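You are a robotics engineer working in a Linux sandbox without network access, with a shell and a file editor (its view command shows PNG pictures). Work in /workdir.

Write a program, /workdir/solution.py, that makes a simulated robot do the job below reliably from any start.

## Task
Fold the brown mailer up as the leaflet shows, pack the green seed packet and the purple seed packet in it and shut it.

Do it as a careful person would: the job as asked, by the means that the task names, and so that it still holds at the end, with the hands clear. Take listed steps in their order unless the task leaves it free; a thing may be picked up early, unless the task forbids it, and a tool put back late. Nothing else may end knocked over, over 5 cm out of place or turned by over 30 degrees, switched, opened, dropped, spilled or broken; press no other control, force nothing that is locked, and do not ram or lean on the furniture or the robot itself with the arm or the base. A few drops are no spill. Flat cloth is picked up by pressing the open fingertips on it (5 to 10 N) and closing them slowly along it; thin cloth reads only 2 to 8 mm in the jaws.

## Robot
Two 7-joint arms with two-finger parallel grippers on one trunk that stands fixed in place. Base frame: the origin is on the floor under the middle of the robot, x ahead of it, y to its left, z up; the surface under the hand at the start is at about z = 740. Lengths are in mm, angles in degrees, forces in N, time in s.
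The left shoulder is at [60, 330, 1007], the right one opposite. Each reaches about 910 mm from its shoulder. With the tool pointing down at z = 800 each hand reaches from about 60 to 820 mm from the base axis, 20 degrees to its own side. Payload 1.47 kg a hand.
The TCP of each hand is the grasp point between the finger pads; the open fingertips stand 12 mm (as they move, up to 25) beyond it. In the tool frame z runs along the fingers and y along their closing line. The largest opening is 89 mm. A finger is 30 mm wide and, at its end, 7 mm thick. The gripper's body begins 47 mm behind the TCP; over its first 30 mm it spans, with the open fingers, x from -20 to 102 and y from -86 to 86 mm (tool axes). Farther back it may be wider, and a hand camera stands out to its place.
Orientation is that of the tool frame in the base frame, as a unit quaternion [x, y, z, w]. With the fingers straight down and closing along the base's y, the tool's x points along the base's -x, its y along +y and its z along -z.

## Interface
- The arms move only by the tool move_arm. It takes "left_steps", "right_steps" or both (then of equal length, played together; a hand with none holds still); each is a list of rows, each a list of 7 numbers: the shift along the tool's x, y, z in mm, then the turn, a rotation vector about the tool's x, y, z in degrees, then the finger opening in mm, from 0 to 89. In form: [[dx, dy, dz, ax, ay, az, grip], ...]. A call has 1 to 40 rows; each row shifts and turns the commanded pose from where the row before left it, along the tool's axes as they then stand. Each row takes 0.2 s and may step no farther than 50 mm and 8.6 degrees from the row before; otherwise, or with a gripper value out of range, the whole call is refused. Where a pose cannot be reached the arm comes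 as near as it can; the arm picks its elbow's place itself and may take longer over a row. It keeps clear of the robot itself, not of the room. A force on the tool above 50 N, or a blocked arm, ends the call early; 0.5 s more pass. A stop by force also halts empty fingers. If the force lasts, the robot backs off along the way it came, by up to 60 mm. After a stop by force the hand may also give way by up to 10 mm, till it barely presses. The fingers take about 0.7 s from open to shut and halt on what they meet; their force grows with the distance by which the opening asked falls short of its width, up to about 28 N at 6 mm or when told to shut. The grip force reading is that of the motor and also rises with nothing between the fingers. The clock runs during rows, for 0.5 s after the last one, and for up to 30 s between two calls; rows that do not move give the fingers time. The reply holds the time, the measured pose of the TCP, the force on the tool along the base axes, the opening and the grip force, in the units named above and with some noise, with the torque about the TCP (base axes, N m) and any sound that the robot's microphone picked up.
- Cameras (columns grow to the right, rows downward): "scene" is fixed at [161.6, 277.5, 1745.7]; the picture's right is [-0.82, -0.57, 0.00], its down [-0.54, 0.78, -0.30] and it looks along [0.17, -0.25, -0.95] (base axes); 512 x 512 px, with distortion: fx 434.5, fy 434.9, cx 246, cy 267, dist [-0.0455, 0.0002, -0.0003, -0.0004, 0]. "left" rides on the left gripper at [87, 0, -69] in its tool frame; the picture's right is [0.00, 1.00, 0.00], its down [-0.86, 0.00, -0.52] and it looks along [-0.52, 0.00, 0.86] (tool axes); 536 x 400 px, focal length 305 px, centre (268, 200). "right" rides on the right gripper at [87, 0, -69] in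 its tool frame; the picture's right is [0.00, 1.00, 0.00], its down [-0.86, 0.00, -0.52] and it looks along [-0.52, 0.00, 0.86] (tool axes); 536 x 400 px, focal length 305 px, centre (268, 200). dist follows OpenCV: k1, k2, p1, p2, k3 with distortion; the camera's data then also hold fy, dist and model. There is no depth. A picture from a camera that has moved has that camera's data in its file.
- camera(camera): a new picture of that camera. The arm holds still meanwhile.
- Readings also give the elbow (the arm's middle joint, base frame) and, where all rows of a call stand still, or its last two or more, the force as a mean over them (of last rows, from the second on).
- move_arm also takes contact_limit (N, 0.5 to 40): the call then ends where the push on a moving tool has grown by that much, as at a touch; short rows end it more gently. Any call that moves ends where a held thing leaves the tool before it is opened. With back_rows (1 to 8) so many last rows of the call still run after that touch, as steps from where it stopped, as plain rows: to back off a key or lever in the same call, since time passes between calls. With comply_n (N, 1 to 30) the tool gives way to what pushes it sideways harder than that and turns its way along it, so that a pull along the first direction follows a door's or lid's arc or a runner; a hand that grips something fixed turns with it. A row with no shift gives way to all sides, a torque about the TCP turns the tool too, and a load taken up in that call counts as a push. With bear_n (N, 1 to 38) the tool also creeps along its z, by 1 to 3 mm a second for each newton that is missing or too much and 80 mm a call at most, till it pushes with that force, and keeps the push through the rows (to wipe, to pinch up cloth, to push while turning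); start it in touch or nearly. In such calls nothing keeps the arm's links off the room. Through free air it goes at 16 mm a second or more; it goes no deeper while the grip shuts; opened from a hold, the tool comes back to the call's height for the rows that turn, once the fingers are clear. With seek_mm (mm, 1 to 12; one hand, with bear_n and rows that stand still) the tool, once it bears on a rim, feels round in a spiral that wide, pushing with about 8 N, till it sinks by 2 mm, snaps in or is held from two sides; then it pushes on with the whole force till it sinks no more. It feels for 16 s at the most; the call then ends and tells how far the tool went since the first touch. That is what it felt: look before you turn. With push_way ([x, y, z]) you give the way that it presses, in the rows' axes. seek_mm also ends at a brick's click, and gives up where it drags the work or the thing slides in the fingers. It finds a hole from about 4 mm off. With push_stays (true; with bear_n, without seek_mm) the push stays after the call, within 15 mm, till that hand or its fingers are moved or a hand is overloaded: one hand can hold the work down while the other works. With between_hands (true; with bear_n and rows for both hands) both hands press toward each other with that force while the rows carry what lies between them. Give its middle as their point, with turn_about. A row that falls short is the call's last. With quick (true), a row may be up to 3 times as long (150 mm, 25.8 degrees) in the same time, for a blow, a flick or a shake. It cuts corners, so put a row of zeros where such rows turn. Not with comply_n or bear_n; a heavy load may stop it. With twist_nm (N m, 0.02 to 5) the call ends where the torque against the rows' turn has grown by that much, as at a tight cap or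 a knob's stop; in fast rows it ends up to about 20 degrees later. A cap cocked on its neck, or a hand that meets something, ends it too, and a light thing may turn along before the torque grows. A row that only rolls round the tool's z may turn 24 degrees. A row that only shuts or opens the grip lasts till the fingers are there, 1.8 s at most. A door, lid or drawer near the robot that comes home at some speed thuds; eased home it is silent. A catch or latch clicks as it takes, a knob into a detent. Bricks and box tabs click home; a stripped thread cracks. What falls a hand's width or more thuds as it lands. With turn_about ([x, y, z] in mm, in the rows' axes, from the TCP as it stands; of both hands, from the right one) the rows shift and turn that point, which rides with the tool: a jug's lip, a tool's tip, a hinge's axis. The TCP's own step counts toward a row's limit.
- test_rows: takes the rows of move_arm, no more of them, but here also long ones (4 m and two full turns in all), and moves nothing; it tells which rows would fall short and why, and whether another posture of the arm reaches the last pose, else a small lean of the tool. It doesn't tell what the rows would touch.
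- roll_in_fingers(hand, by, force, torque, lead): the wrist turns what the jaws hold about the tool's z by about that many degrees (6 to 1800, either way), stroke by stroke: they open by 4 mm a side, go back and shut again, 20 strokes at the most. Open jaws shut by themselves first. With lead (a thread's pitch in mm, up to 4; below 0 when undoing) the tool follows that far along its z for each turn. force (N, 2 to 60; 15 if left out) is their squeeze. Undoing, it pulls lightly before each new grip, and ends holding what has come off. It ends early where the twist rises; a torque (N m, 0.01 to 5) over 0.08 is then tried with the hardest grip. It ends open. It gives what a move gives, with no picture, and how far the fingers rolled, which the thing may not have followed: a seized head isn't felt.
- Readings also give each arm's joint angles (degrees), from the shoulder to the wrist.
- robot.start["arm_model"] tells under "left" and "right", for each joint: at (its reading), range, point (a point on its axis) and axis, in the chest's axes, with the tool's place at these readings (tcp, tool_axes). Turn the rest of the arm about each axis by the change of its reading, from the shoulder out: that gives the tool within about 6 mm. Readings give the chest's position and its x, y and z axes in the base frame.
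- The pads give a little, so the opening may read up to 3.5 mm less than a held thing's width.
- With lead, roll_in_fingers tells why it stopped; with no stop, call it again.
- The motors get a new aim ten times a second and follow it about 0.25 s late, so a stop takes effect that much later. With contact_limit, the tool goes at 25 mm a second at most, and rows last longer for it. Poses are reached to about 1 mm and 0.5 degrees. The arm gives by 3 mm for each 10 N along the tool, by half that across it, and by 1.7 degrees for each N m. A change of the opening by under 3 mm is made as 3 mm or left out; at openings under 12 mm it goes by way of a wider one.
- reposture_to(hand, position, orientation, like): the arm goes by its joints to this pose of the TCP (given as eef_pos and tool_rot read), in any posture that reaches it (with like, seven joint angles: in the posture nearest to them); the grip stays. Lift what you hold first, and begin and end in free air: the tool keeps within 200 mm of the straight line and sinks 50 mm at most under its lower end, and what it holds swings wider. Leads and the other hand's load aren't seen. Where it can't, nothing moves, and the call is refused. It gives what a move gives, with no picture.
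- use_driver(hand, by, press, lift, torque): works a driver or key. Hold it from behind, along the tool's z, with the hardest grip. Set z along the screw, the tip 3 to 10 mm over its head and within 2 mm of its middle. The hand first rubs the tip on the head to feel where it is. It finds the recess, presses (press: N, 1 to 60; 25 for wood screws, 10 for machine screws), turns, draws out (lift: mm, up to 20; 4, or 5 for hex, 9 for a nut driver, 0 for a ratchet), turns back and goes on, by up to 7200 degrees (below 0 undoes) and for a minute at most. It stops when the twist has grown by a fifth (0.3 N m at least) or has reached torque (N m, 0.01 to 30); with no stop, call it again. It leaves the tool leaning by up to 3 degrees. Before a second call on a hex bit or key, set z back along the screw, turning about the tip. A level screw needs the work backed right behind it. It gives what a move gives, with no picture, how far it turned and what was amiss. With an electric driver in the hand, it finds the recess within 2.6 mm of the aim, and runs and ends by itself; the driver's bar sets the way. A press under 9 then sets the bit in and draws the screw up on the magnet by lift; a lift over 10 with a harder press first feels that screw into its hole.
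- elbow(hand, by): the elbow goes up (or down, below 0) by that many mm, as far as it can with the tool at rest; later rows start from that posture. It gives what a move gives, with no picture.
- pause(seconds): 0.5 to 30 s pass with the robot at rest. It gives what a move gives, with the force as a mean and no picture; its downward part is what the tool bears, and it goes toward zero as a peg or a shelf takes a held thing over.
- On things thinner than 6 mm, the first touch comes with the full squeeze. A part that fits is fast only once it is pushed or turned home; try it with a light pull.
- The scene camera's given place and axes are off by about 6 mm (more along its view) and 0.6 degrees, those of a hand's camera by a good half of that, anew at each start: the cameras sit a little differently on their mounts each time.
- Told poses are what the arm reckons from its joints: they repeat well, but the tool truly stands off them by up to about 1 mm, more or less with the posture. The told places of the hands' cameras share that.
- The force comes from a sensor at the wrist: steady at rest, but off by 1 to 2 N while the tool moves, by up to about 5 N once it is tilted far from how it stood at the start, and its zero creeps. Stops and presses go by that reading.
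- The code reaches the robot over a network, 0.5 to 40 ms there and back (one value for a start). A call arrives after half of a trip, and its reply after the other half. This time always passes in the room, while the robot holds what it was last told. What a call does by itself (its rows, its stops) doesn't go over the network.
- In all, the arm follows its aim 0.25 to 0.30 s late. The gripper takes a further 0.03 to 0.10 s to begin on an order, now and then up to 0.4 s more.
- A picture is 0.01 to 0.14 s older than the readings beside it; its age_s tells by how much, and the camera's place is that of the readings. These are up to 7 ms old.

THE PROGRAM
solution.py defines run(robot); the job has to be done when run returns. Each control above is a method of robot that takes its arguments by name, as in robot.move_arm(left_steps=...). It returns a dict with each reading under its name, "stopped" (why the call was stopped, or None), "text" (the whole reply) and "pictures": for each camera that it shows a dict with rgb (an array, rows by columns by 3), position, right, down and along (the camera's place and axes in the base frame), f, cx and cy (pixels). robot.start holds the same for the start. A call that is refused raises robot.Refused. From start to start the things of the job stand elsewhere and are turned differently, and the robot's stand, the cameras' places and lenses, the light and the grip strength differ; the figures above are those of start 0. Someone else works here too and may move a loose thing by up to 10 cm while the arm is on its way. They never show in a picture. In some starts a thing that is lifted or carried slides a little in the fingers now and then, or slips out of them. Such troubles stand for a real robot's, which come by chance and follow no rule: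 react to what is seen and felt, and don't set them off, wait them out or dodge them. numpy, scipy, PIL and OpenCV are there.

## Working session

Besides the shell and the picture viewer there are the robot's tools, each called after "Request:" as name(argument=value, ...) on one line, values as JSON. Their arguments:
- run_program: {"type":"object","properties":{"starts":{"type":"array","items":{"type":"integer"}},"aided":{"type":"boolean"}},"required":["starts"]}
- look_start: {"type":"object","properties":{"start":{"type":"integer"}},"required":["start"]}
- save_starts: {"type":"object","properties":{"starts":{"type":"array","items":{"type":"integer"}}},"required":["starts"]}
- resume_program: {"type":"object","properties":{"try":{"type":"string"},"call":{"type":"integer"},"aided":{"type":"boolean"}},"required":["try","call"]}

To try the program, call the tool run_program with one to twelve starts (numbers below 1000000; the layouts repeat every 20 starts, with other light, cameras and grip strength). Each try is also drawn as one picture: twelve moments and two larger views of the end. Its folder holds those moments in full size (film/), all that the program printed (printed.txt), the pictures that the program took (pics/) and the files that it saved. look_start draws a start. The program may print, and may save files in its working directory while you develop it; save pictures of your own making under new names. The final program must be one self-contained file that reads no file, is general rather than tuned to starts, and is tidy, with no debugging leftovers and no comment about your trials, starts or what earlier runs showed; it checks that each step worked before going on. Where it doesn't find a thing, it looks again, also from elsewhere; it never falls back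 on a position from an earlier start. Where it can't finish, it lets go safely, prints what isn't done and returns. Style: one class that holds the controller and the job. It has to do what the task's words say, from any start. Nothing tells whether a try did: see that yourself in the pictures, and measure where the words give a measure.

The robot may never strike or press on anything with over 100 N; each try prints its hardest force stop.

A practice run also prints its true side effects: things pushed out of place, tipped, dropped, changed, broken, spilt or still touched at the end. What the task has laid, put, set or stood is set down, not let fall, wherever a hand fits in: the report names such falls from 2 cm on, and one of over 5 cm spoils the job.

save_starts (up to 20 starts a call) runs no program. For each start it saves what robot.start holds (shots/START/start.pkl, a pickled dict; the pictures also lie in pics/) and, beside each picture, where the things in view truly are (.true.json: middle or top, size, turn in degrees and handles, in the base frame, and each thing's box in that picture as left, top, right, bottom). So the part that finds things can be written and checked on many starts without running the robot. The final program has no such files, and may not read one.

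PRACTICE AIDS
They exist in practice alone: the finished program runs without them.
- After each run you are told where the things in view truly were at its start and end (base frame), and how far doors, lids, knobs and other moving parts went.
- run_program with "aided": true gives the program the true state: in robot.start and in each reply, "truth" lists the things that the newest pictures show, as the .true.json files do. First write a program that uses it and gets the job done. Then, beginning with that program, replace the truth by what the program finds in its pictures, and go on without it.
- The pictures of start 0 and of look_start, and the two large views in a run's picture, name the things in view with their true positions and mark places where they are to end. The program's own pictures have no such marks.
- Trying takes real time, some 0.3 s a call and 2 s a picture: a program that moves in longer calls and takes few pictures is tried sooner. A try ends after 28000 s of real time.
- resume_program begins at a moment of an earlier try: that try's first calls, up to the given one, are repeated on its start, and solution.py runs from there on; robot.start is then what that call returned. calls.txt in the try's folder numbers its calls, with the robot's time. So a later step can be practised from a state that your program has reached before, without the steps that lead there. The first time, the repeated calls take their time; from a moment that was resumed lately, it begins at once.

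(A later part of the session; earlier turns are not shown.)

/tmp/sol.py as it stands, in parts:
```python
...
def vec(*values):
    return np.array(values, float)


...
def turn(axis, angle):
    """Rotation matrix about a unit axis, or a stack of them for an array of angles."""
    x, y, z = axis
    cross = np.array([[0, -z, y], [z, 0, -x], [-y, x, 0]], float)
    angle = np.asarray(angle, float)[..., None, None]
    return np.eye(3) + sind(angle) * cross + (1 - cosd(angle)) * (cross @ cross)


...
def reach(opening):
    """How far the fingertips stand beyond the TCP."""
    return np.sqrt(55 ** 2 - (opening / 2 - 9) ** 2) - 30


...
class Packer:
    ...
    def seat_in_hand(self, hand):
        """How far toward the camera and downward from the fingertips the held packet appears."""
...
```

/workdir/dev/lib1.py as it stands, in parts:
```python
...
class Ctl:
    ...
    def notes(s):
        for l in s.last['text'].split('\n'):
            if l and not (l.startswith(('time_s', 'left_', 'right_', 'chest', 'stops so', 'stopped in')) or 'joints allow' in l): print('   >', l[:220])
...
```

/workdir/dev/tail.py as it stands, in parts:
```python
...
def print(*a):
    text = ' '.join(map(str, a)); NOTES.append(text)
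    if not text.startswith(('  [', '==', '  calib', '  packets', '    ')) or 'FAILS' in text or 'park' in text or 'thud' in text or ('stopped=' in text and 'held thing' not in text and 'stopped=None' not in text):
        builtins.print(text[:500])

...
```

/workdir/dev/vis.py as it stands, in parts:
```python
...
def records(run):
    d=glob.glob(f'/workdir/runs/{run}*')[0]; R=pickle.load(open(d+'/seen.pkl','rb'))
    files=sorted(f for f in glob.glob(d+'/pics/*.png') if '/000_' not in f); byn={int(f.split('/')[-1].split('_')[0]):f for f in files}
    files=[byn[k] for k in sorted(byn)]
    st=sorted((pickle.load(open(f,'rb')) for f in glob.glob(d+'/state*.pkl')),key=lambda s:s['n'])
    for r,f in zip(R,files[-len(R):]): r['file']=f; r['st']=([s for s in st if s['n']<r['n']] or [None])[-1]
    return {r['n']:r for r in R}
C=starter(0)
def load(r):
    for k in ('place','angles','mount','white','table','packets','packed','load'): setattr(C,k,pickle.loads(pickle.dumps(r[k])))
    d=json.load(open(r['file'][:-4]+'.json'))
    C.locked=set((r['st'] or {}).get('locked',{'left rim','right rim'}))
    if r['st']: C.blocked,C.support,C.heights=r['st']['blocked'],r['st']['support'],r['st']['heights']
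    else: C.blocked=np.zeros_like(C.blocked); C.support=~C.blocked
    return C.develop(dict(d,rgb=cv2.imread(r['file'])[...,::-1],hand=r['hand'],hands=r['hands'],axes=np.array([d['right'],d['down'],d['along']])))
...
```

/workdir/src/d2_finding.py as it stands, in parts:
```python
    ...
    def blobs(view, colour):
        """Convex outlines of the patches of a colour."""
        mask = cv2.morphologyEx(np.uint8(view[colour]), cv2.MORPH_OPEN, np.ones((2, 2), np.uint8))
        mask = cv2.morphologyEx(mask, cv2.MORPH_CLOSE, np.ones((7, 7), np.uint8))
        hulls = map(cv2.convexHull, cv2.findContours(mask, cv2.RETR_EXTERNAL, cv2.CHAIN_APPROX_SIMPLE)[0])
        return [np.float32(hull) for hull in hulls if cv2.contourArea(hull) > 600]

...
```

```bash
cd /workdir; python - <<'E'
import json,pickle
d=json.load(open('shots/0/pics/000_scene.true.json')); print({k:v for k,v in d.items() if k!='things'})
for t in d['things']:
    if 'packet' in t['name'] or 'inside' in t['name']: print(t)
E
ls start0/pics; ls *.png 2>/dev/null; ls /tmp/*leaf* 2>/dev/null
```

```text
{'time_s': 0.0}
{'name': 'seed packet', 'centre': [263.0, -120.0, 749.0], 'size': [52.0, 80.0, 18.0], 'yaw': 107.0, 'tilt': 0, 'foot_top_z': [740.0, 758.0], 'box': [288, 226, 325, 256]}
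{'name': 'brown mailer inside', 'top': [308.0, 152.0, 743.0], 'size': [112.0, 71.0], 'yaw': -91.0}
{'name': 'seed packet', 'centre': [455.0, -80.0, 749.0], 'size': [52.0, 80.0, 18.0], 'yaw': -162.0, 'tilt': 0, 'foot_top_z': [740.0, 758.0], 'box': [219, 195, 248, 231]}
000_left.json
000_left.png
000_right.json
000_right.png
000_scene.json
000_scene.png
```

```bash
cd /workdir; cat > dev/handb.py <<'E'
"""handb.py RUN...: in-hand estimates against truth"""
import sys,re; RUNS=[a for a in sys.argv[1:] if '=' not in a]; __name__='x'
exec(open('/workdir/dev/vis.py').read())
def cases(runs):
    for run in runs:
        R=records(run); d=glob.glob(f'/workdir/runs/{run}*')[0]
        for n in map(int,re.findall(r'\[(\d+)\] in hand',open(d+'/notes.txt').read())):
            r=R[n]; h=r['hand']; p,ax,w=r['poses'][h]; level=ax@turn(Y,15); mid=p+reach(52)*ax[:,2]-2*level[:,2]
            P=[vec(*q[:3]) for q in r['truth']['packets']]
            if not P: continue
            k=min(range(len(P)),key=lambda i:np.linalg.norm(P[i]-mid))
            yield run,n,r,(P[k]-mid)@level,r['truth']['packets'][k][4]
if RUNS:
    ims=[]; E=[]; last=None
    for run,n,r,t,tilt in cases(RUNS):
        v=load(r); h=r['hand']; C.snap=lambda h:v; C.measured=lambda hh:r['poses'][hh]; C.reading={h+'_width':r['poses'][h][2]}
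        e=C.seat_in_hand(h); err=e-t[[0,2]]; key=(run,r['load'][h]); 
        if key!=last: print(); print(run[4:],r['load'][h][0],end=' '); first=err
        else: E.append(err-first)
        last=key; print(f't{t[0]:.0f},{t[2]:.0f},{tilt} e{err[0]:.0f},{err[1]:.0f}',end=' | ')
        if np.abs(err-first).max()>5 or first is err and np.abs(err).max()>6:
            im=np.ascontiguousarray(v['rgb'][...,::-1]); [cv2.polylines(im,[np.int32(b)],True,(0,255,255)) for b in C.blobs(v,r['load'][h])]; ims.append(im[130:400,88:448])
    E=np.array(E); print('\nrms',np.sqrt((E**2).mean(0)),'max',np.abs(E).max(0))
    ims=(ims+[np.zeros((270,360,3),np.uint8)]*9)[:9]; cv2.imwrite('/tmp/m.png',np.vstack([np.hstack(ims[i:i+3]) for i in (0,3,6)]))
E
python dev/handb.py $(ls runs | grep -E '^07[678]_')
```

```text
start200 g t1,1,0 e-2,4 | t2,1,0 e-6,4 | t2,1,0 e-2,1 | 
start200 p t1,0,0 e-4,6 | t2,0,0 e-7,7 | t2,0,1 e-7,5 | 
start201 g t7,1,0 e-6,-1 | t5,0,0 e-12,6 | t4,-0,0 e-11,5 | t3,-1,0 e-2,1 | t2,-0,0 e-2,-0 | 
start201 p t2,1,0 e-2,9 | t1,0,0 e-4,4 | t1,0,0 e-5,3 | 
start205 g t1,1,0 e-3,3 | t0,0,0 e-0,3 | t-0,1,0 e1,3 | 
start205 p t3,0,0 e-5,4 | t2,0,1 e1,12 | t1,1,0 e1,7 | 
start209 g t1,0,0 e-2,2 | t1,1,0 e-1,1 | t1,1,0 e-0,2 | 
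start209 p t2,1,0 e-2,10 | t2,1,1 e-4,4 | t2,1,0 e-2,4 | 
start217 g t3,-0,0 e-3,2 | t1,1,0 e-2,2 | t1,1,0 e-1,0 | t1,1,0 e-6,5 | 
start217 p t1,0,0 e-3,4 | t2,1,0 e-1,8 | t2,1,1 e-7,4 | 
start219 g t1,1,0 e0,2 | t1,1,0 e-1,1 | t1,1,0 e-0,1 | 
start219 p t1,0,0 e-3,4 | t-0,-0,1 e-0,4 | t0,1,0 e-0,7 | 
start202 g t3,0,0 e-3,-1 | t4,1,0 e-3,1 | t4,1,1 e-3,2 | 
start202 p t2,0,0 e-1,10 | t2,0,0 e-1,9 | t1,1,0 e-2,3 | 
start203 g t1,1,0 e-3,2 | t0,1,0 e-2,2 | t1,1,0 e0,0 | 
start203 p t2,-0,0 e-3,4 | t3,-1,0 e-5,4 | t3,-0,0 e-3,2 | 
start204 g t2,1,0 e-4,1 | t3,0,0 e-5,3 | t2,1,0 e-5,2 | 
start204 p t4,0,0 e-6,3 | t3,0,0 e-4,5 | t4,-0,0 e-6,4 | t3,1,0 e-6,3 | 
start206 g t1,0,0 e-1,-1 | t-0,1,0 e-1,3 | t-1,1,1 e-1,3 | 
start206 p t1,0,0 e-2,4 | t1,0,0 e-1,4 | t1,1,0 e-1,6 | 
start207 g t3,0,0 e-6,4 | t3,0,0 e-3,3 | t4,-0,0 e-4,2 | 
start207 p t1,0,0 e-3,2 | t1,0,1 e-3,4 | t2,1,0 e-4,3 | 
start208 g t-2,-0,0 e2,2 | t-1,-1,0 e1,3 | t-2,0,0 e1,2 | 
start208 p t1,-0,0 e-0,10 | t-0,0,0 e0,2 | t0,-0,1 e2,11 | t0,-0,0 e3,12 | 
start210 g t0,-0,0 e-3,3 | t1,0,0 e-6,4 | t0,1,0 e-6,4 | 
start210 p t2,1,0 e-4,4 | t2,-0,0 e-1,9 | t2,0,1 e-6,6 | 
start211 g t3,1,0 e-2,-2 | t4,0,1 e-1,1 | t5,0,0 e-1,-1 | 
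start211 p t4,1,0 e-6,3 | t3,1,0 e-0,9 | t3,1,0 e-5,4 | 
start212 g t3,0,0 e-3,2 | t3,-0,0 e-0,1 | t2,-0,1 e-2,3 | 
start212 p t1,0,0 e-2,11 | t2,1,0 e0,10 | t2,1,1 e-4,5 | 
start213 g t3,1,0 e-5,1 | t1,1,0 e-2,2 | t0,-0,0 e-1,1 | 
start213 p t1,1,0 e-4,5 | t2,0,0 e-2,9 | t2,1,1 e-4,3 | 
start214 g t1,0,0 e-1,2 | t0,0,0 e-3,3 | t0,1,0 e-2,2 | 
start214 p t-1,-0,0 e-1,3 | t-1,-1,1 e-1,11 | t-1,-0,0 e-2,8 | 
start215 g t1,-0,0 e-2,2 | t1,-0,0 e-3,1 | t1,-1,0 e-2,1 | 
start215 p t2,1,0 e-4,2 | t1,1,1 e-2,9 | t2,1,0 e-3,2 | 
start216 g t3,0,0 e-7,5 | t2,1,0 e-0,1 | t2,1,0 e-4,4 | 
start216 p t1,0,0 e0,8 | t1,-0,1 e1,9 | t1,0,0 e-1,1 | 
start218 g t2,-1,0 e-2,1 | t1,0,0 e-4,0 | t1,-0,0 e-3,2 | 
start218 p t2,0,0 e-4,3 | t3,0,0 e-3,10 | t3,4,1 e-5,2 | 
rms [2.6 3.3] max [6.8 8.8]
```

```bash
cd /workdir; ls; ls src dev; wc -l src/*; cat src/a_geometry.py
```

```text
dev
pics
runs
shots
solution.py
src
start0
dev:
bik.py
dry.py
dry2.py
dry3.py
dryall.sh
e1.py
e10.py
e11.py
e12.py
e13.py
e2.py
e3.py
e4.py
e5.py
e6.py
e7.py
e8.py
e9.py
geom.py
handb.py
lib0.py
lib1.py
lockb.py
m.py
map1.py
mk.sh
mk2.py
mk3.py
mk4.py
mkx.py
model.py
mont.py
p1.py
pk.py
rect.py
revis.py
scanb.py
showmap.py
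side2d.py
sidelog.py
sub.py
tail.py
vis.py
vt1.py
why.py
x1.py
x2.py
x3.py
x4.py
x5.py
x6.py
x7.py

src:
a_geometry.py
b_poses.py
c_motion.py
d2_finding.py
d_vision.py
e_job.py
   290 src/a_geometry.py
   343 src/b_poses.py
   335 src/c_motion.py
   306 src/d2_finding.py
   173 src/d_vision.py
   646 src/e_job.py
  2093 total
"""Folds a roll-end mailer from its flat blank, packs two seed packets in it and shuts it.

Lengths are in mm, angles in degrees, forces in N. A hand pose is a tuple (TCP, tool axes,
finger opening). The mailer frame has its origin on the table under the middle of the base
panel, with u toward the lid, v to the left and z up; a place is its (x, y, yaw) on the table.
"""
import re
from contextlib import suppress

import cv2
import numpy as np
from scipy.optimize import minimize
from scipy.spatial.transform import Rotation

SIGN = {'left': 1, 'right': -1}
OTHER = {'left': 'right', 'right': 'left'}
COLOURS = ('green', 'purple')
X, Y, Z = np.eye(3)


# ------------------------------------------------------------------------------- geometry

def vec(*values):
    return np.array(values, float)


def sind(angle):
    return np.sin(np.radians(angle))


def cosd(angle):
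    return np.cos(np.radians(angle))


def unit(v):
    return v / np.maximum(np.linalg.norm(v, axis=-1, keepdims=True), 1e-9)


def dot(a, b):
    return (a * b).sum(-1)


def wrap(angle):
    return (angle + 180) % 360 - 180


def bearing(v):
    return np.degrees(np.arctan2(v[..., 1], v[..., 0]))


def turn(axis, angle):
    """Rotation matrix about a unit axis, or a stack of them for an array of angles."""
    x, y, z = axis
    cross = np.array([[0, -z, y], [z, 0, -x], [-y, x, 0]], float)
    angle = np.asarray(angle, float)[..., None, None]
    return np.eye(3) + sind(angle) * cross + (1 - cosd(angle)) * (cross @ cross)


def turn_between(a, b):
    """Rotation vector, in the axes a, that leads from the axes a to the axes b."""
    return Rotation.from_matrix(a.T @ b).as_rotvec(degrees=True)


def between(start, goal, count):
    """Poses in equal steps from start (left out) to goal, all with the goal's opening."""
    twist = turn_between(start[1], goal[1])
    return [(start[0] + k * (goal[0] - start[0]),
             start[1] @ Rotation.from_rotvec(k * twist, degrees=True).as_matrix(), goal[2])
            for k in np.arange(1, count + 1) / count]


def steps_between(start, goal, step, sweep):
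    """How many steps of at most that many mm and degrees lead from one pose to another."""
    return int(max(np.linalg.norm(goal[0] - start[0]) / step,
                   np.linalg.norm(turn_between(start[1], goal[1])) / sweep) - 1e-6) + 1


def rows_through(poses):
    """The rows of move_arm that lead from the first pose through the others."""
    return [[*map(float, a[1].T @ (b[0] - a[0])), *map(float, turn_between(a[1], b[1])), float(b[2])]
            for a, b in zip(poses, poses[1:])]


def grid(*axes):
    return np.stack(np.meshgrid(*axes, indexing='ij'), -1).reshape(-1, len(axes)).astype(float)


def spread(points, places):
    """Mailer-frame points as they lie at each of the places, z counted from the table."""
    places = np.atleast_2d(places)
    return points @ turn(Z, -places[:, 2]) + (places * (1, 1, 0))[:, None]


def apart(places, place):
    """How far places lie from another, a degree counting as much as 2.5 mm."""
    return np.linalg.norm((places - place) * (1, 1, 2.5), axis=-1)


def sample(image, pixels, outside=0):
    """Interpolated values of an image at an array of (column, row) points."""
    flat = pixels.reshape(-1, 2).astype(np.float32)
    padded = np.pad(flat, ((0, 1000 - len(flat) % 1000), (0, 0))).reshape(-1, 1000, 2)
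    values = cv2.remap(image, padded, None, cv2.INTER_LINEAR, borderValue=outside)
    return values.reshape(-1)[:len(flat)].reshape(pixels.shape[:-1])


# ----------------------------------------------------------------------------- the mailer

def cut_pattern():
    """Panels of the blank: name -> (parent, point on the hinge, hinge axis, flat outline)."""
    def mirrored(half):
        return half + [(u, -v) for u, v in half[::-1]]

    panels = {
        'base': (None, (0, 0), X, mirrored([(-49, 78.5), (49, 78.5)])),
        'front wall': ('base', (-49, 0), Y,
                       mirrored([(-49, 75), (-109, 75), (-109, 10.5), (-101.5, 7.5), (-99, 2)])),
        'back wall': ('base', (49, 0), -Y, mirrored([(49, 75), (110, 75)])),
        'lid': ('back wall', (110, 0), -Y, mirrored([(110, 67), (204.5, 67)])),
        'flap': ('lid', (204.5, 0), -Y,
                 mirrored([(204.5, 62), (239, 62), (248, 59), (254.5, 51.5), (257.5, 42)])),
    }
    ear = [(52, 75), (52, 115), (55, 119), (91.5, 119), (106.5, 93), (107, 75)]
    wing = [(113, 67), (113.5, 77), (119.5, 90), (133, 104.5), (151, 118), (178.5, 118), (197, 67)]
    for side, s in SIGN.items():
        for name, parent, hinge, outline in (
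                ('front ear', 'front wall', 75, [(-u, v) for u, v in ear]),
                ('back ear', 'back wall', 75, ear),
                ('wall', 'base', 78.5, [(-50, 78.5), (50, 78.5), (50, 139.5), (-50, 139.5)]),
                ('rim', side + ' wall', 139.5, [(-46, 139.5), (46, 139.5), (46, 146), (-46, 146)]),
                ('inner wall', side + ' rim', 146, [(-46, 146), (46, 146), (43, 204), (-43, 204)]),
                ('wing', 'lid', 67, wing)):
            panels[f'{side} {name}'] = (parent, (0, s * hinge), s * X, [(u, s * v) for u, v in outline])
    return panels


CARD = 3.0
PANELS = cut_pattern()
NAMES = list(PANELS)
PANEL_CORNERS = [np.array([(u, v, z) for u, v in outline for z in (0, CARD)]) for *_, outline in PANELS.values()]
PLAN_CORNER = vec(-115, -210)
PACKET = vec(80, 52, 18)
LATCHED = 74  # a side whose tab is not in its slot springs back far below this angle
TUCKED = 68  # and a lid whose flap is not inside the box, below this


def draw_plan():
    """The flat blank as a 1 mm map of panel numbers, -1 beside the card."""
    plan = np.full((420, 380), -1, np.int32)
    for number, (*_, outline) in enumerate(PANELS.values()):
        cv2.fillPoly(plan, [np.round(outline - PLAN_CORNER).astype(np.int32)], number)
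    return plan


PLAN = draw_plan()


def panel_at(flat):
    column, row = np.moveaxis(np.round(flat[..., :2] - PLAN_CORNER), -1, 0)
    return PLAN[np.clip(row, 0, 419).astype(int), np.clip(column, 0, 379).astype(int)]


def outline_samples():
    """Points along all panels' edges: panel number, flat point, outward normal, flutes showing."""
    found = []
    for number, (*_, outline) in enumerate(PANELS.values()):
        corners = np.c_[outline, np.full(len(outline), CARD / 2)]
        way_round = np.sign(cv2.contourArea(np.float32(outline), True))
        for a, b in zip(corners, np.roll(corners, -1, 0)):
            count = max(1, round(np.linalg.norm(b - a) / 5))
            normal = way_round * np.cross(unit(b - a), Z)
            found += [(number, a + (b - a) * (k + 0.5) / count, normal) for k in range(count)]
    numbers, points, normals = map(np.array, zip(*found))
    return numbers, points, normals, (panel_at(points + 1.6 * normals) < 0) & (np.abs(normals[:, 0]) > 0.7)


def face_samples(spacing):
    """Points all over the panels: panel number, flat point."""
    points = grid(np.arange(-105, 260, spacing), np.arange(-200, 205, spacing), [CARD / 2])
    numbers = panel_at(points)
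    return numbers[numbers >= 0], points[numbers >= 0]


EDGE_PANEL, EDGE_POINT, EDGE_NORMAL, EDGE_FLUTED = outline_samples()
FACE_PANEL, FACE_POINT = face_samples(16)


def folded(angles):
    """Rotations and shifts that take each panel from the flat blank to the given fold angles."""
    rotations, shifts = [np.eye(3)], [np.zeros(3)]
    for name in NAMES[1:]:
        parent, hinge, axis, _ = PANELS[name]
        rotation, shift = rotations[NAMES.index(parent)], shifts[NAMES.index(parent)]
        bend, hinge = turn(axis, angles.get(name, 0)), vec(*hinge, CARD / 2)
        rotations.append(rotation @ bend)
        shifts.append(rotation @ (hinge - bend @ hinge) + shift)
    return np.array(rotations), np.array(shifts)


def carried(shape, numbers, flat_points):
    rotations, shifts = shape
    return np.einsum('nij,nj->ni', rotations[numbers], flat_points) + shifts[numbers]


def mailer_points(shape):
    return np.vstack([carried(shape, EDGE_PANEL[::2], EDGE_POINT[::2]), carried(shape, FACE_PANEL, FACE_POINT)])


def hanging_on(name):
    """Numbers of a panel and of all that are hinged to it further out."""
    return [NAMES.index(name)] + [n for child in NAMES if PANELS[child][0] == name for n in hanging_on(child)]


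def card_depth(shape, eye, rays):
    """How far each ray runs from the eye till it meets card; infinite where it meets none."""
    rotations, shifts = shape
    origin = np.einsum('kji,kj->ki', rotations, eye - shifts)[:, None]
    rays = rays @ rotations
    depth = (CARD / 2 - origin[..., 2]) / (rays[..., 2] + 1e-9)
    hit = panel_at(origin + depth[..., None] * rays) == np.arange(len(NAMES))[:, None]
    return np.where(hit & (depth > 0), depth, np.inf).min(0)


# ------------------------------------------------------------------------------- the hand

CAMERA_AT = vec(87, 0, -69)
CAMERA_AXES = np.array([Y, (-cosd(31), 0, -sind(31)), (-sind(31), 0, cosd(31))])
LINK_RADII = vec(58, 45, 45, 48, 50, 50, 42, 60, 65, 68, 68)  # of the balls that stand for an arm
UNREACHABLE = -1000  # the room that an arm has at a pose which it cannot take
CORNERS = grid((-1, 1), (-1, 1), (-1, 1))
SKIN = np.array([p for p in grid((-1, 0, 1), *[(-1, -0.5, 0, 0.5, 1)] * 2) if abs(p).max() == 1])


def reach(opening):
    """How far the fingertips stand beyond the TCP."""
    return np.sqrt(55 ** 2 - (opening / 2 - 9) ** 2) - 30


def hand_boxes(pose):
    """The hand at a pose as boxes (middles, half sizes, axes); the last is the camera."""
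    def bar(start, end, half_x, half_y):
        along = vec(0, *end) - vec(0, *start)
        axes = np.column_stack([X, np.cross(unit(along), X), unit(along)])
        return vec(0, *start) + along / 2, (half_x, half_y, np.linalg.norm(along) / 2), axes

    position, axes, opening = pose
    tip, half, square = reach(opening), opening / 2, np.eye(3)
    knuckle_y = np.interp(opening, (0, 45, 89), (46, 65, 79))
    knuckle_z = np.interp(opening, (0, 45, 89), (-38, -50, -68))
    boxes = []
    for s in (-1, 1):
        boxes += [((0, s * (half + 3), tip - 20), (15.5, 3, 20), square),
                  ((0, s * (half + 6), tip - 26), (15.5, 6, 18), square),
                  bar((s * (half + 9), tip - 44), (s * (half + 28), tip - 63), 15, 7),
                  bar((s * (half + 9), tip - 44), (s * 20, -76), 14, 6),
                  bar((s * (half + 24), tip - 61), (s * (knuckle_y + 3), knuckle_z), 7, 6),
                  bar((s * knuckle_y, knuckle_z + 4), (s * 40, -88), 7, 6)]
    boxes += [((4, 0, -70), (25, 50, 23), square), ((1, 0, -122), (35, 48, 30), square),
              ((-46, 0, -101), (13, 17, 22), square), ((0, 0, -215), (38, 38, 65), square),
              ((55, 0, -110), (6, 6, 29), turn(Y, 59)), ((88, 0, -84), (15, 15, 15), turn(Y, -31))]
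    middles, sizes, turns = (np.array(part, float) for part in zip(*boxes))
    return position + middles @ axes.T, sizes, axes @ turns


def box_points(boxes, pattern=SKIN):
    middles, sizes, axes = boxes
    return (middles[:, None] + (pattern * sizes[:, None]) @ axes.transpose(0, 2, 1)).reshape(-1, 3)


def box_distances(boxes, points):
    """Distance of each point from the nearest box; below zero inside one."""
    middles, sizes, axes = boxes
    beyond = np.abs((points.reshape(-1, 3) - middles[:, None]) @ axes) - sizes[:, None]
    distances = np.linalg.norm(np.maximum(beyond, 0), axis=-1) + np.minimum(beyond.max(-1), 0)
    return distances.min(0).reshape(points.shape[:-1])


def arm_room(boxes, links, other_boxes, other_links):
    """Room between each arm's links and the other arm with its hand."""
    gaps = (np.linalg.norm(links[..., None, :] - other_links[..., None, :, :], axis=-1) - LINK_RADII).min(-1)
    return (np.min([gaps, box_distances(boxes, other_links), box_distances(other_boxes, links)], 0) - LINK_RADII).min(-1)


def box_depth(boxes, eye, rays, margin):
    """How far each ray runs from the eye till it meets one of the boxes, grown by a margin."""
    middles, sizes, axes = boxes
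    origin, rays = (eye - middles[:, None]) @ axes, rays @ axes + 1e-9
    a, b = (-sizes[:, None] - margin - origin) / rays, (sizes[:, None] + margin - origin) / rays
    enter, leave = np.minimum(a, b).max(-1), np.maximum(a, b).min(-1)
    return np.where((enter < leave) & (enter > 0), enter, np.inf).min(0)
```

```bash
cd /workdir; cat src/b_poses.py
```

```text
# ------------------------------------------------------------------------------ hand poses

def down(azimuth):
    """Tool axes with the fingers straight down and the camera on the side of the azimuth."""
    return turn(Z, azimuth) @ np.diag([1.0, -1.0, -1.0])


def lean(azimuth, tilt):
    """Rotation that leans the hand's body toward the azimuth."""
    return turn((-sind(azimuth), cosd(azimuth), 0), tilt)


def tips_at(point, axes, opening=0, toward=None, out=0):
    """Pose with the middle of the fingertips at a point.

    With toward, it is the tip of the finger that lies that way, out mm behind its pad.
    """
    aside = 0 if toward is None else (opening / 2 + out) * np.sign(axes[:, 1] @ toward)
    return vec(*point) - axes @ vec(0, aside, reach(opening)), axes, opening


def lowest_tip(pose):
    """The middle of the lowest edge of the fingertips."""
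    position, axes, opening = pose
    corners = position + grid((-15, 15), (-opening / 2 - 5, opening / 2 + 5), [reach(opening)]) @ axes.T
    return corners[corners[:, 2] < corners[:, 2].min() + 2].mean(0)


def pressing(point, axes, opening):
    return vec(*point) - lowest_tip((np.zeros(3), axes, opening)), axes, opening


def moved(pose, shift):
    return pose[0] + shift, pose[1], pose[2]


def opened(pose, opening):
    return pose[0], pose[1], opening


def swung(pose, pivot, rotation):
    return pivot + rotation @ (pose[0] - pivot), rotation @ pose[1], pose[2]


def looking(eye, target, azimuth, opening=0):
    """Pose whose camera looks from eye at target, the picture's top toward the azimuth."""
    along = unit(vec(*target) - eye)
    right = unit(np.cross(along, (cosd(azimuth), sind(azimuth), 0)))
    axes = np.array([right, np.cross(along, right), along]).T @ CAMERA_AXES
    return vec(*eye) - axes @ CAMERA_AT, axes, opening


# Poses in the mailer frame. s is +1 for the left hand or side and -1 for the right.

BASE_HOLD = pressing((42, 0, CARD), lean(0, 41) @ down(0), 89)
FRONT_HINGE = vec(-49, 0, CARD / 2)
FRONT_RETREAT = vec(-35, 0, 45)


def wall_pinch(s, full=False, winged=False):
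    """In a full box the fingers stay above the packets; beside a folded wing, in the middle."""
    v, tilt = (0, 5) if winged else (40, 15)
    return tips_at((-49, v * s, 47 if full else 28), lean(90 * s, tilt) @ down(90 * s))


def slide_hold(s):
    return pressing((0, 105 * s, CARD), down(0), 0)


def back_hold(s):
    return pressing((84, 45 * s, CARD), lean(90 * s, 20) @ lean(0, 25) @ down(0), 0)


def side_hold(s):
    return pressing((0, 172 * s, CARD), lean(90 * s, 12) @ down(90 * s), 60)


def rim_hold(s):
    return tips_at((-5, 86.5 * s, 62), lean(90 * s, 20) @ down(90 * s), 60)


def front_bite(s):
    """One pad against the edge of the flat front wall."""
    return tips_at((-109, 30 * s, 0), lean(180, 2.5) @ down(-90 * s), 89, -X)


def edge_raised(bite, angle):
    """The bite with the front wall lifted; the hand leans back, away from the one that holds."""
    edge = bite[0] - vec(44.5, 0, reach(89))
    return moved(swung(bite, edge, lean(180, angle / 5)), (60 - 60 * cosd(angle), 0, 60 * sind(angle) + 1))


def front_push(s, angle):
    """One finger driving the front wall over: first by its edge, then on its face."""
    axes = lean(180, 20) @ down(-90 * s)
    along, under = vec(-cosd(angle), 0, sind(angle)), vec(-sind(angle), 0, -cosd(angle))
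    hinge = FRONT_HINGE + Y * np.interp(angle, (60, 120), (30 * s, 0))
    if angle < 70:
        return tips_at(hinge + 60 * along + CARD / 2 * under + 12 * axes[:, 2], axes, 50, -X)
    return tips_at(hinge + 47 * along + CARD / 2 * under, axes, 24, -X)


def base_raised(pinch, angle):
    """The pinch on the front wall, with the base swung up about the back wall's crease."""
    shift = 98 * vec(1 - cosd(angle), 0, sind(angle))
    return moved(swung(pinch, FRONT_HINGE, turn(Y, 0.4 * angle)), shift)


def back_push(s, angle):
    """Shut fingers driving the back wall over: by the wing while the lid is in the way."""
    axes = lean(0, 20) @ down(90 * s)
    along, under = vec(cosd(angle), 0, sind(angle)), vec(sind(angle), 0, -cosd(angle))
    hinge = vec(49, s * np.interp(angle, (110, 130), (95, 0)), CARD / 2) + CARD / 2 * under
    if angle < 72:
        return tips_at(hinge + 143 * along + 20 * axes[:, 2], axes, 0, -X, 12)
    radius = np.interp(angle, (110, 135), (123, 47))
    return tips_at(hinge + radius * along, axes, 0, -X, np.interp(angle, (72, 110), (12, 6)))


def back_entry(s, angle):
    """The way in under the wing."""
    return [moved(back_push(s, angle), shift) for shift in ((14, 55 * s, 10), (14, 0, 0))]


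def back_retreat(s):
    return [moved(back_push(s, 135), shift) for shift in ((0, 0, 0), (50, 20 * s, 20), (105, 60 * s, 45))]


def back_righting(s):
    """From above, behind the wing, and on till the back wall stands upright."""
    behind = moved(back_push(s, 72), 14 * X)
    return [moved(behind, 50 * Z), behind, back_push(s, 85), back_push(s, 104)]


def flap_follower(angle, radius):
    """Where a fingertip 30 mm wide is while it swings a flap about an upright crease.

    Returns its distances in from the panel that bears the flap and out from the crease.
    """
    corner = -15 if angle <= 90 else 15
    return (radius * sind(angle) - CARD / 2 * cosd(angle) + corner,
            radius * cosd(angle) + CARD / 2 * sind(angle))


def ear_push(s, end, angle):
    """end is -1 for the front ear and +1 for the back ear."""
    inward, out = flap_follower(angle, 34 if angle <= 90 else np.interp(angle, (135, 155), (20, 30)))
    return tips_at((end * (49 - inward), s * (79.2 + out), 10), lean(90 * s, 45) @ down(180))


def ear_entry(s, end, angle):
    return moved(ear_push(s, end, angle), (0, 25 * s, 70))


def wing_push(s, angle, lid):
    inward, out = flap_follower(angle, 34)
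    give = -5 * cosd(angle) * (angle > 15) - 40 * sind(lid)
    return tips_at((49 - inward + give, s * (70.4 + out), 102), lean(90 * s, 55) @ down(180))


def side_pose(s, v, z, tilt, opening):
    """The tip of the inner finger at (v, z) in the cross-section of a side wall."""
    return tips_at((-16, s * v, z), lean(90 * s, tilt) @ down(180), opening, -s * Y, 3)


def tipped(pinch, s):
    """The pinch on the front wall, with the mailer tipped so that the side s is off the table."""
    return moved(swung(pinch, -78.5 * s * Y, turn(X, 10 * s)), 2 * Z)


def side_sweep(s):
    """Shut fingers go under the inner wall, stand the side up and tip the inner wall inward."""
    way = ((220, 26), (187, 26), (177, 48), (152.5, 80.5), (117, 99.5), (82, 97), (67, 89), (57.5, 82), (51.5, 74.5))
    return [side_pose(s, v, z, 45, 0) for v, z in way]


def side_backed(s, v, z, tilt):
    """The inner finger at (v, z), with the outer one against the upright wall."""
    room = 80.5 - v
    return side_pose(s, v, z, tilt, (room / cosd(tilt) if tilt > 0 else room * cosd(tilt) - (64 - z) * sind(tilt)) - 3)


def side_catch(s):
    """The open fingers stand the sprung side up again, the inner one passing over it."""
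    way = ((145, 71, 20, 60), (100, 72, 22, 60), (70, 72, 24, 60), (48, 70, 24, 60), (35, 70, 24, 52))
    return [side_pose(s, *point) for point in way] + [side_backed(s, 33, 68, 22)]


def rim_crease(s):
    """Pressed close to the rim, the side bends at the rim's outer crease alone."""
    way = ((40, 68, 22), (44, 64, 20), (45.5, 60, 17), (47, 56.5, 15), (48.5, 53, 14))
    return [side_backed(s, *point) for point in way]


def side_roll(s):
    """The inner finger rolls the inner wall down over the ears.

    It slides toward the rim meanwhile, as a fingertip that is dragged the other way curls up.
    """
    way = ((46, 63, 18), (27, 72, 22), (27.5, 58, 17), (33, 46.5, 11), (41, 38, 4), (51, 31, -3), (47, 21.5, -6),
           (52, 19.5, -6), (58, 19, -5), (63, 18, -4))
    return [side_backed(s, *point) for point in way]


def side_clamp(s):
    return [tips_at((-16, s * v, 18), lean(90 * s, tilt) @ down(180)) for v, tilt in ((73.5, -3.5), (75, 0))]


def over_rim(s):
    return [tips_at((-18, 74 * s, 94), down(azimuth * s)) for azimuth in (110, 90, 60, 140)]


def upright(angle):
    """Direction in the lid's cross-section, leaning from the vertical toward the front."""
    return vec(-sind(angle), 0, cosd(angle))


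LID_HINGE = vec(49, 0, 62.5)
LID_LENGTH = 94.5


def flap_pinch(s, lid, tilt, opening=0):
    point = LID_HINGE + LID_LENGTH * upright(lid) + 22 * upright(tilt) + 5 * s * Y
    return tips_at(point, lean(180, tilt) @ down(90 * s), opening)


def lid_push(lid):
    """Shut fingers behind the lid."""
    u, _, z = LID_HINGE + 80 * upright(lid) + CARD / 2 * upright(lid - 90)
    return tips_at((max(u, 50.5 - LID_LENGTH * sind(lid)) + 15.5, 0, z), down(0))


def lid_lift(lid, flap):
    """Shut fingers in front of the flap's end."""
    return tips_at(LID_HINGE + LID_LENGTH * upright(lid) + 53 * upright(lid + flap) - vec(15, 0, 20), down(0))


def tuck_grip(s, lid, flap, tilt, radius=35, slack=0):
    """One fingertip on the flap and the other on the lid, so that the opening sets the bend."""
    point = LID_HINGE + LID_LENGTH * upright(lid) + radius * upright(lid + flap) \
        + CARD / 2 * upright(lid + flap - 90)
    normal = upright(lid - 90)
    opening = (CARD / 2 - (point - LID_HINGE) @ normal) / (upright(tilt - 90) @ normal)
    point = point + slack / 2 * upright(tilt + 90) + 5 * s * Y
    return tips_at(point, lean(180, tilt) @ down(90 * s), min(89, opening + slack), -X)


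def tuck_way(s, lid=0):
    """The flap is bent past the square, so that its end comes down inside the front wall."""
    way = ((33, 76, -14), (37, 89, -5), (42, 102, 3), (47, 113, 10), (53, 117, 15), (59, 116, 18),
           (64, 112, 20, 32))
    return [tuck_grip(s, *point) for point in way if point[0] > min(lid, 50) - 3]


def lid_press(s, lid, radius, tilt, opening=75):
    """The back finger on the lid, the front finger clear of the front wall."""
    point = LID_HINGE + radius * upright(lid) + CARD / 2 * upright(lid - 90) + 5 * s * Y
    return tips_at(point, lean(180, tilt) @ down(90 * s), opening, X)


def lid_way(s):
    """The fingers open by degrees, or the lid would spring back before the hand follows it."""
    way = ((65, 53, 20, 49), (66, 53, 19.5, 54), (67, 53, 19, 59), (68, 53, 18, 64), (69, 54, 16, 69), (71, 56, 14),
           (76, 65, 7), (83, 75, 0), (87, 80, 0))
    return [lid_press(s, *point) for point in way]


def packet_grip(x, y, yaw, bottom, opening):
    """Fingers on the long sides of a packet; the hand leans toward its camera, clear of the lid."""
    position, axes, _ = tips_at((x, y, bottom + 7), lean(yaw, 15) @ down(yaw), PACKET[1])
    return position, axes, opening


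def needs(step, s):
    """What a step asks of the mailer's place, done by the hand on the side s.

    Returns that hand's strokes, each with the pose of the hand that holds meanwhile, and the
    points under which there has to be table.
    """
    pinch, base = wall_pinch(-s, step == 'wing'), [(-40, -60), (-40, 60), (45, -60), (45, 60)]
    wing = [moved(wing_push(s, 0, 0), (14, 40 * s, 10)), wing_push(s, 165, 0)]
    if step == 'front':
        push = [moved(front_bite(s), 70 * Z), front_bite(s)] + [front_push(s, a) for a in (15, 90, 150)]
        push.append(moved(front_push(s, 65), FRONT_RETREAT))
        return [(push, BASE_HOLD)], base + [(-120, 15 * s), (-120, 45 * s)]
    if step == 'back':
        swing = [base_raised(wall_pinch(s), a) for a in (0, 50, 100)]
        push = back_entry(s, 20) + [back_push(s, a) for a in (70, 110, 145)] + back_retreat(s)[1:]
        return ([(swing, back_hold(-s)), (swing[:1], side_hold(-s)), (push, side_hold(-s))],
                base + [(-35, -175 * s), (35, -175 * s)])
    if step == 'ears':
        return [([ear_entry(s, end, -50)] + [ear_push(s, end, a) for a in (-50, 0, 45, 165)], pinch)
                for end in (-1, 1)], base
    if step == 'side':
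        sweep = side_sweep(s)
        strokes = ([moved(sweep[0], 60 * Z), sweep[0], sweep[4], sweep[-1]],
                   side_catch(s)[::2] + side_roll(s)[2::3], back_righting(s)[::3])
        return [(sweep[:1], tipped(pinch, s))] + [(stroke, pinch) for stroke in strokes], base
    if step == 'wing':
        return [(wing, pinch)], base
    if step == 'lid':
        crease = [moved(flap_pinch(s, 0, 20, 56), (-17, 0, 47)), flap_pinch(s, 0, 0, 56), flap_pinch(s, -90, 30)]
        push = [moved(lid_push(-47), (14, 0, z)) for z in (70, 0)] + [lid_push(70)]
        tuck = [tuck_grip(s, 30, 62, -20), tuck_way(s)[-1], lid_way(s)[-1]]
        return [(stroke, rim_hold(-s)) for stroke in (wing, crease, push, tuck)], base
    if step == 'pack':
        return [([packet_grip(0, v, 180, z, 52) for v, z in ((165 * s, 25), (-12, 82), (0, CARD))], None)], base
    return [], base


# ------------------------------------------------------------------------- map of the table

CELL = 5
MAP_CORNER = vec(0, -800)
MAP_POINTS = (grid(np.arange(200), np.arange(320)) * CELL + MAP_CORNER).reshape(200, 320, 2)


def map_value(image, points):
    cells = np.round((points[..., :2] - MAP_CORNER) / CELL).astype(int)
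    return image[np.clip(cells[..., 0], 0, image.shape[0] - 1), np.clip(cells[..., 1], 0, image.shape[1] - 1)]


def map_of(points):
    image = np.zeros(MAP_POINTS.shape[:2], np.uint8)
    cells = np.round((points[..., :2].reshape(-1, 2) - MAP_CORNER) / CELL).astype(int)
    image[tuple(np.clip(cells, 0, np.array(image.shape) - 1).T)] = 1
    return image > 0


def distance_to(mask):
    return CELL * cv2.distanceTransform(np.uint8(~mask), cv2.DIST_L2, 5)


def underside(points):
    """The lowest of the points over each square of a grid."""
    points = points[np.argsort(points[:, 2])]
    return points[np.unique(np.round(points[:, :2] / 8), axis=0, return_index=True)[1]]


def packet_points(place):
    return spread(grid(np.linspace(-40, 40, 17), np.linspace(-26, 26, 11), [PACKET[2]]), place)[0]
```

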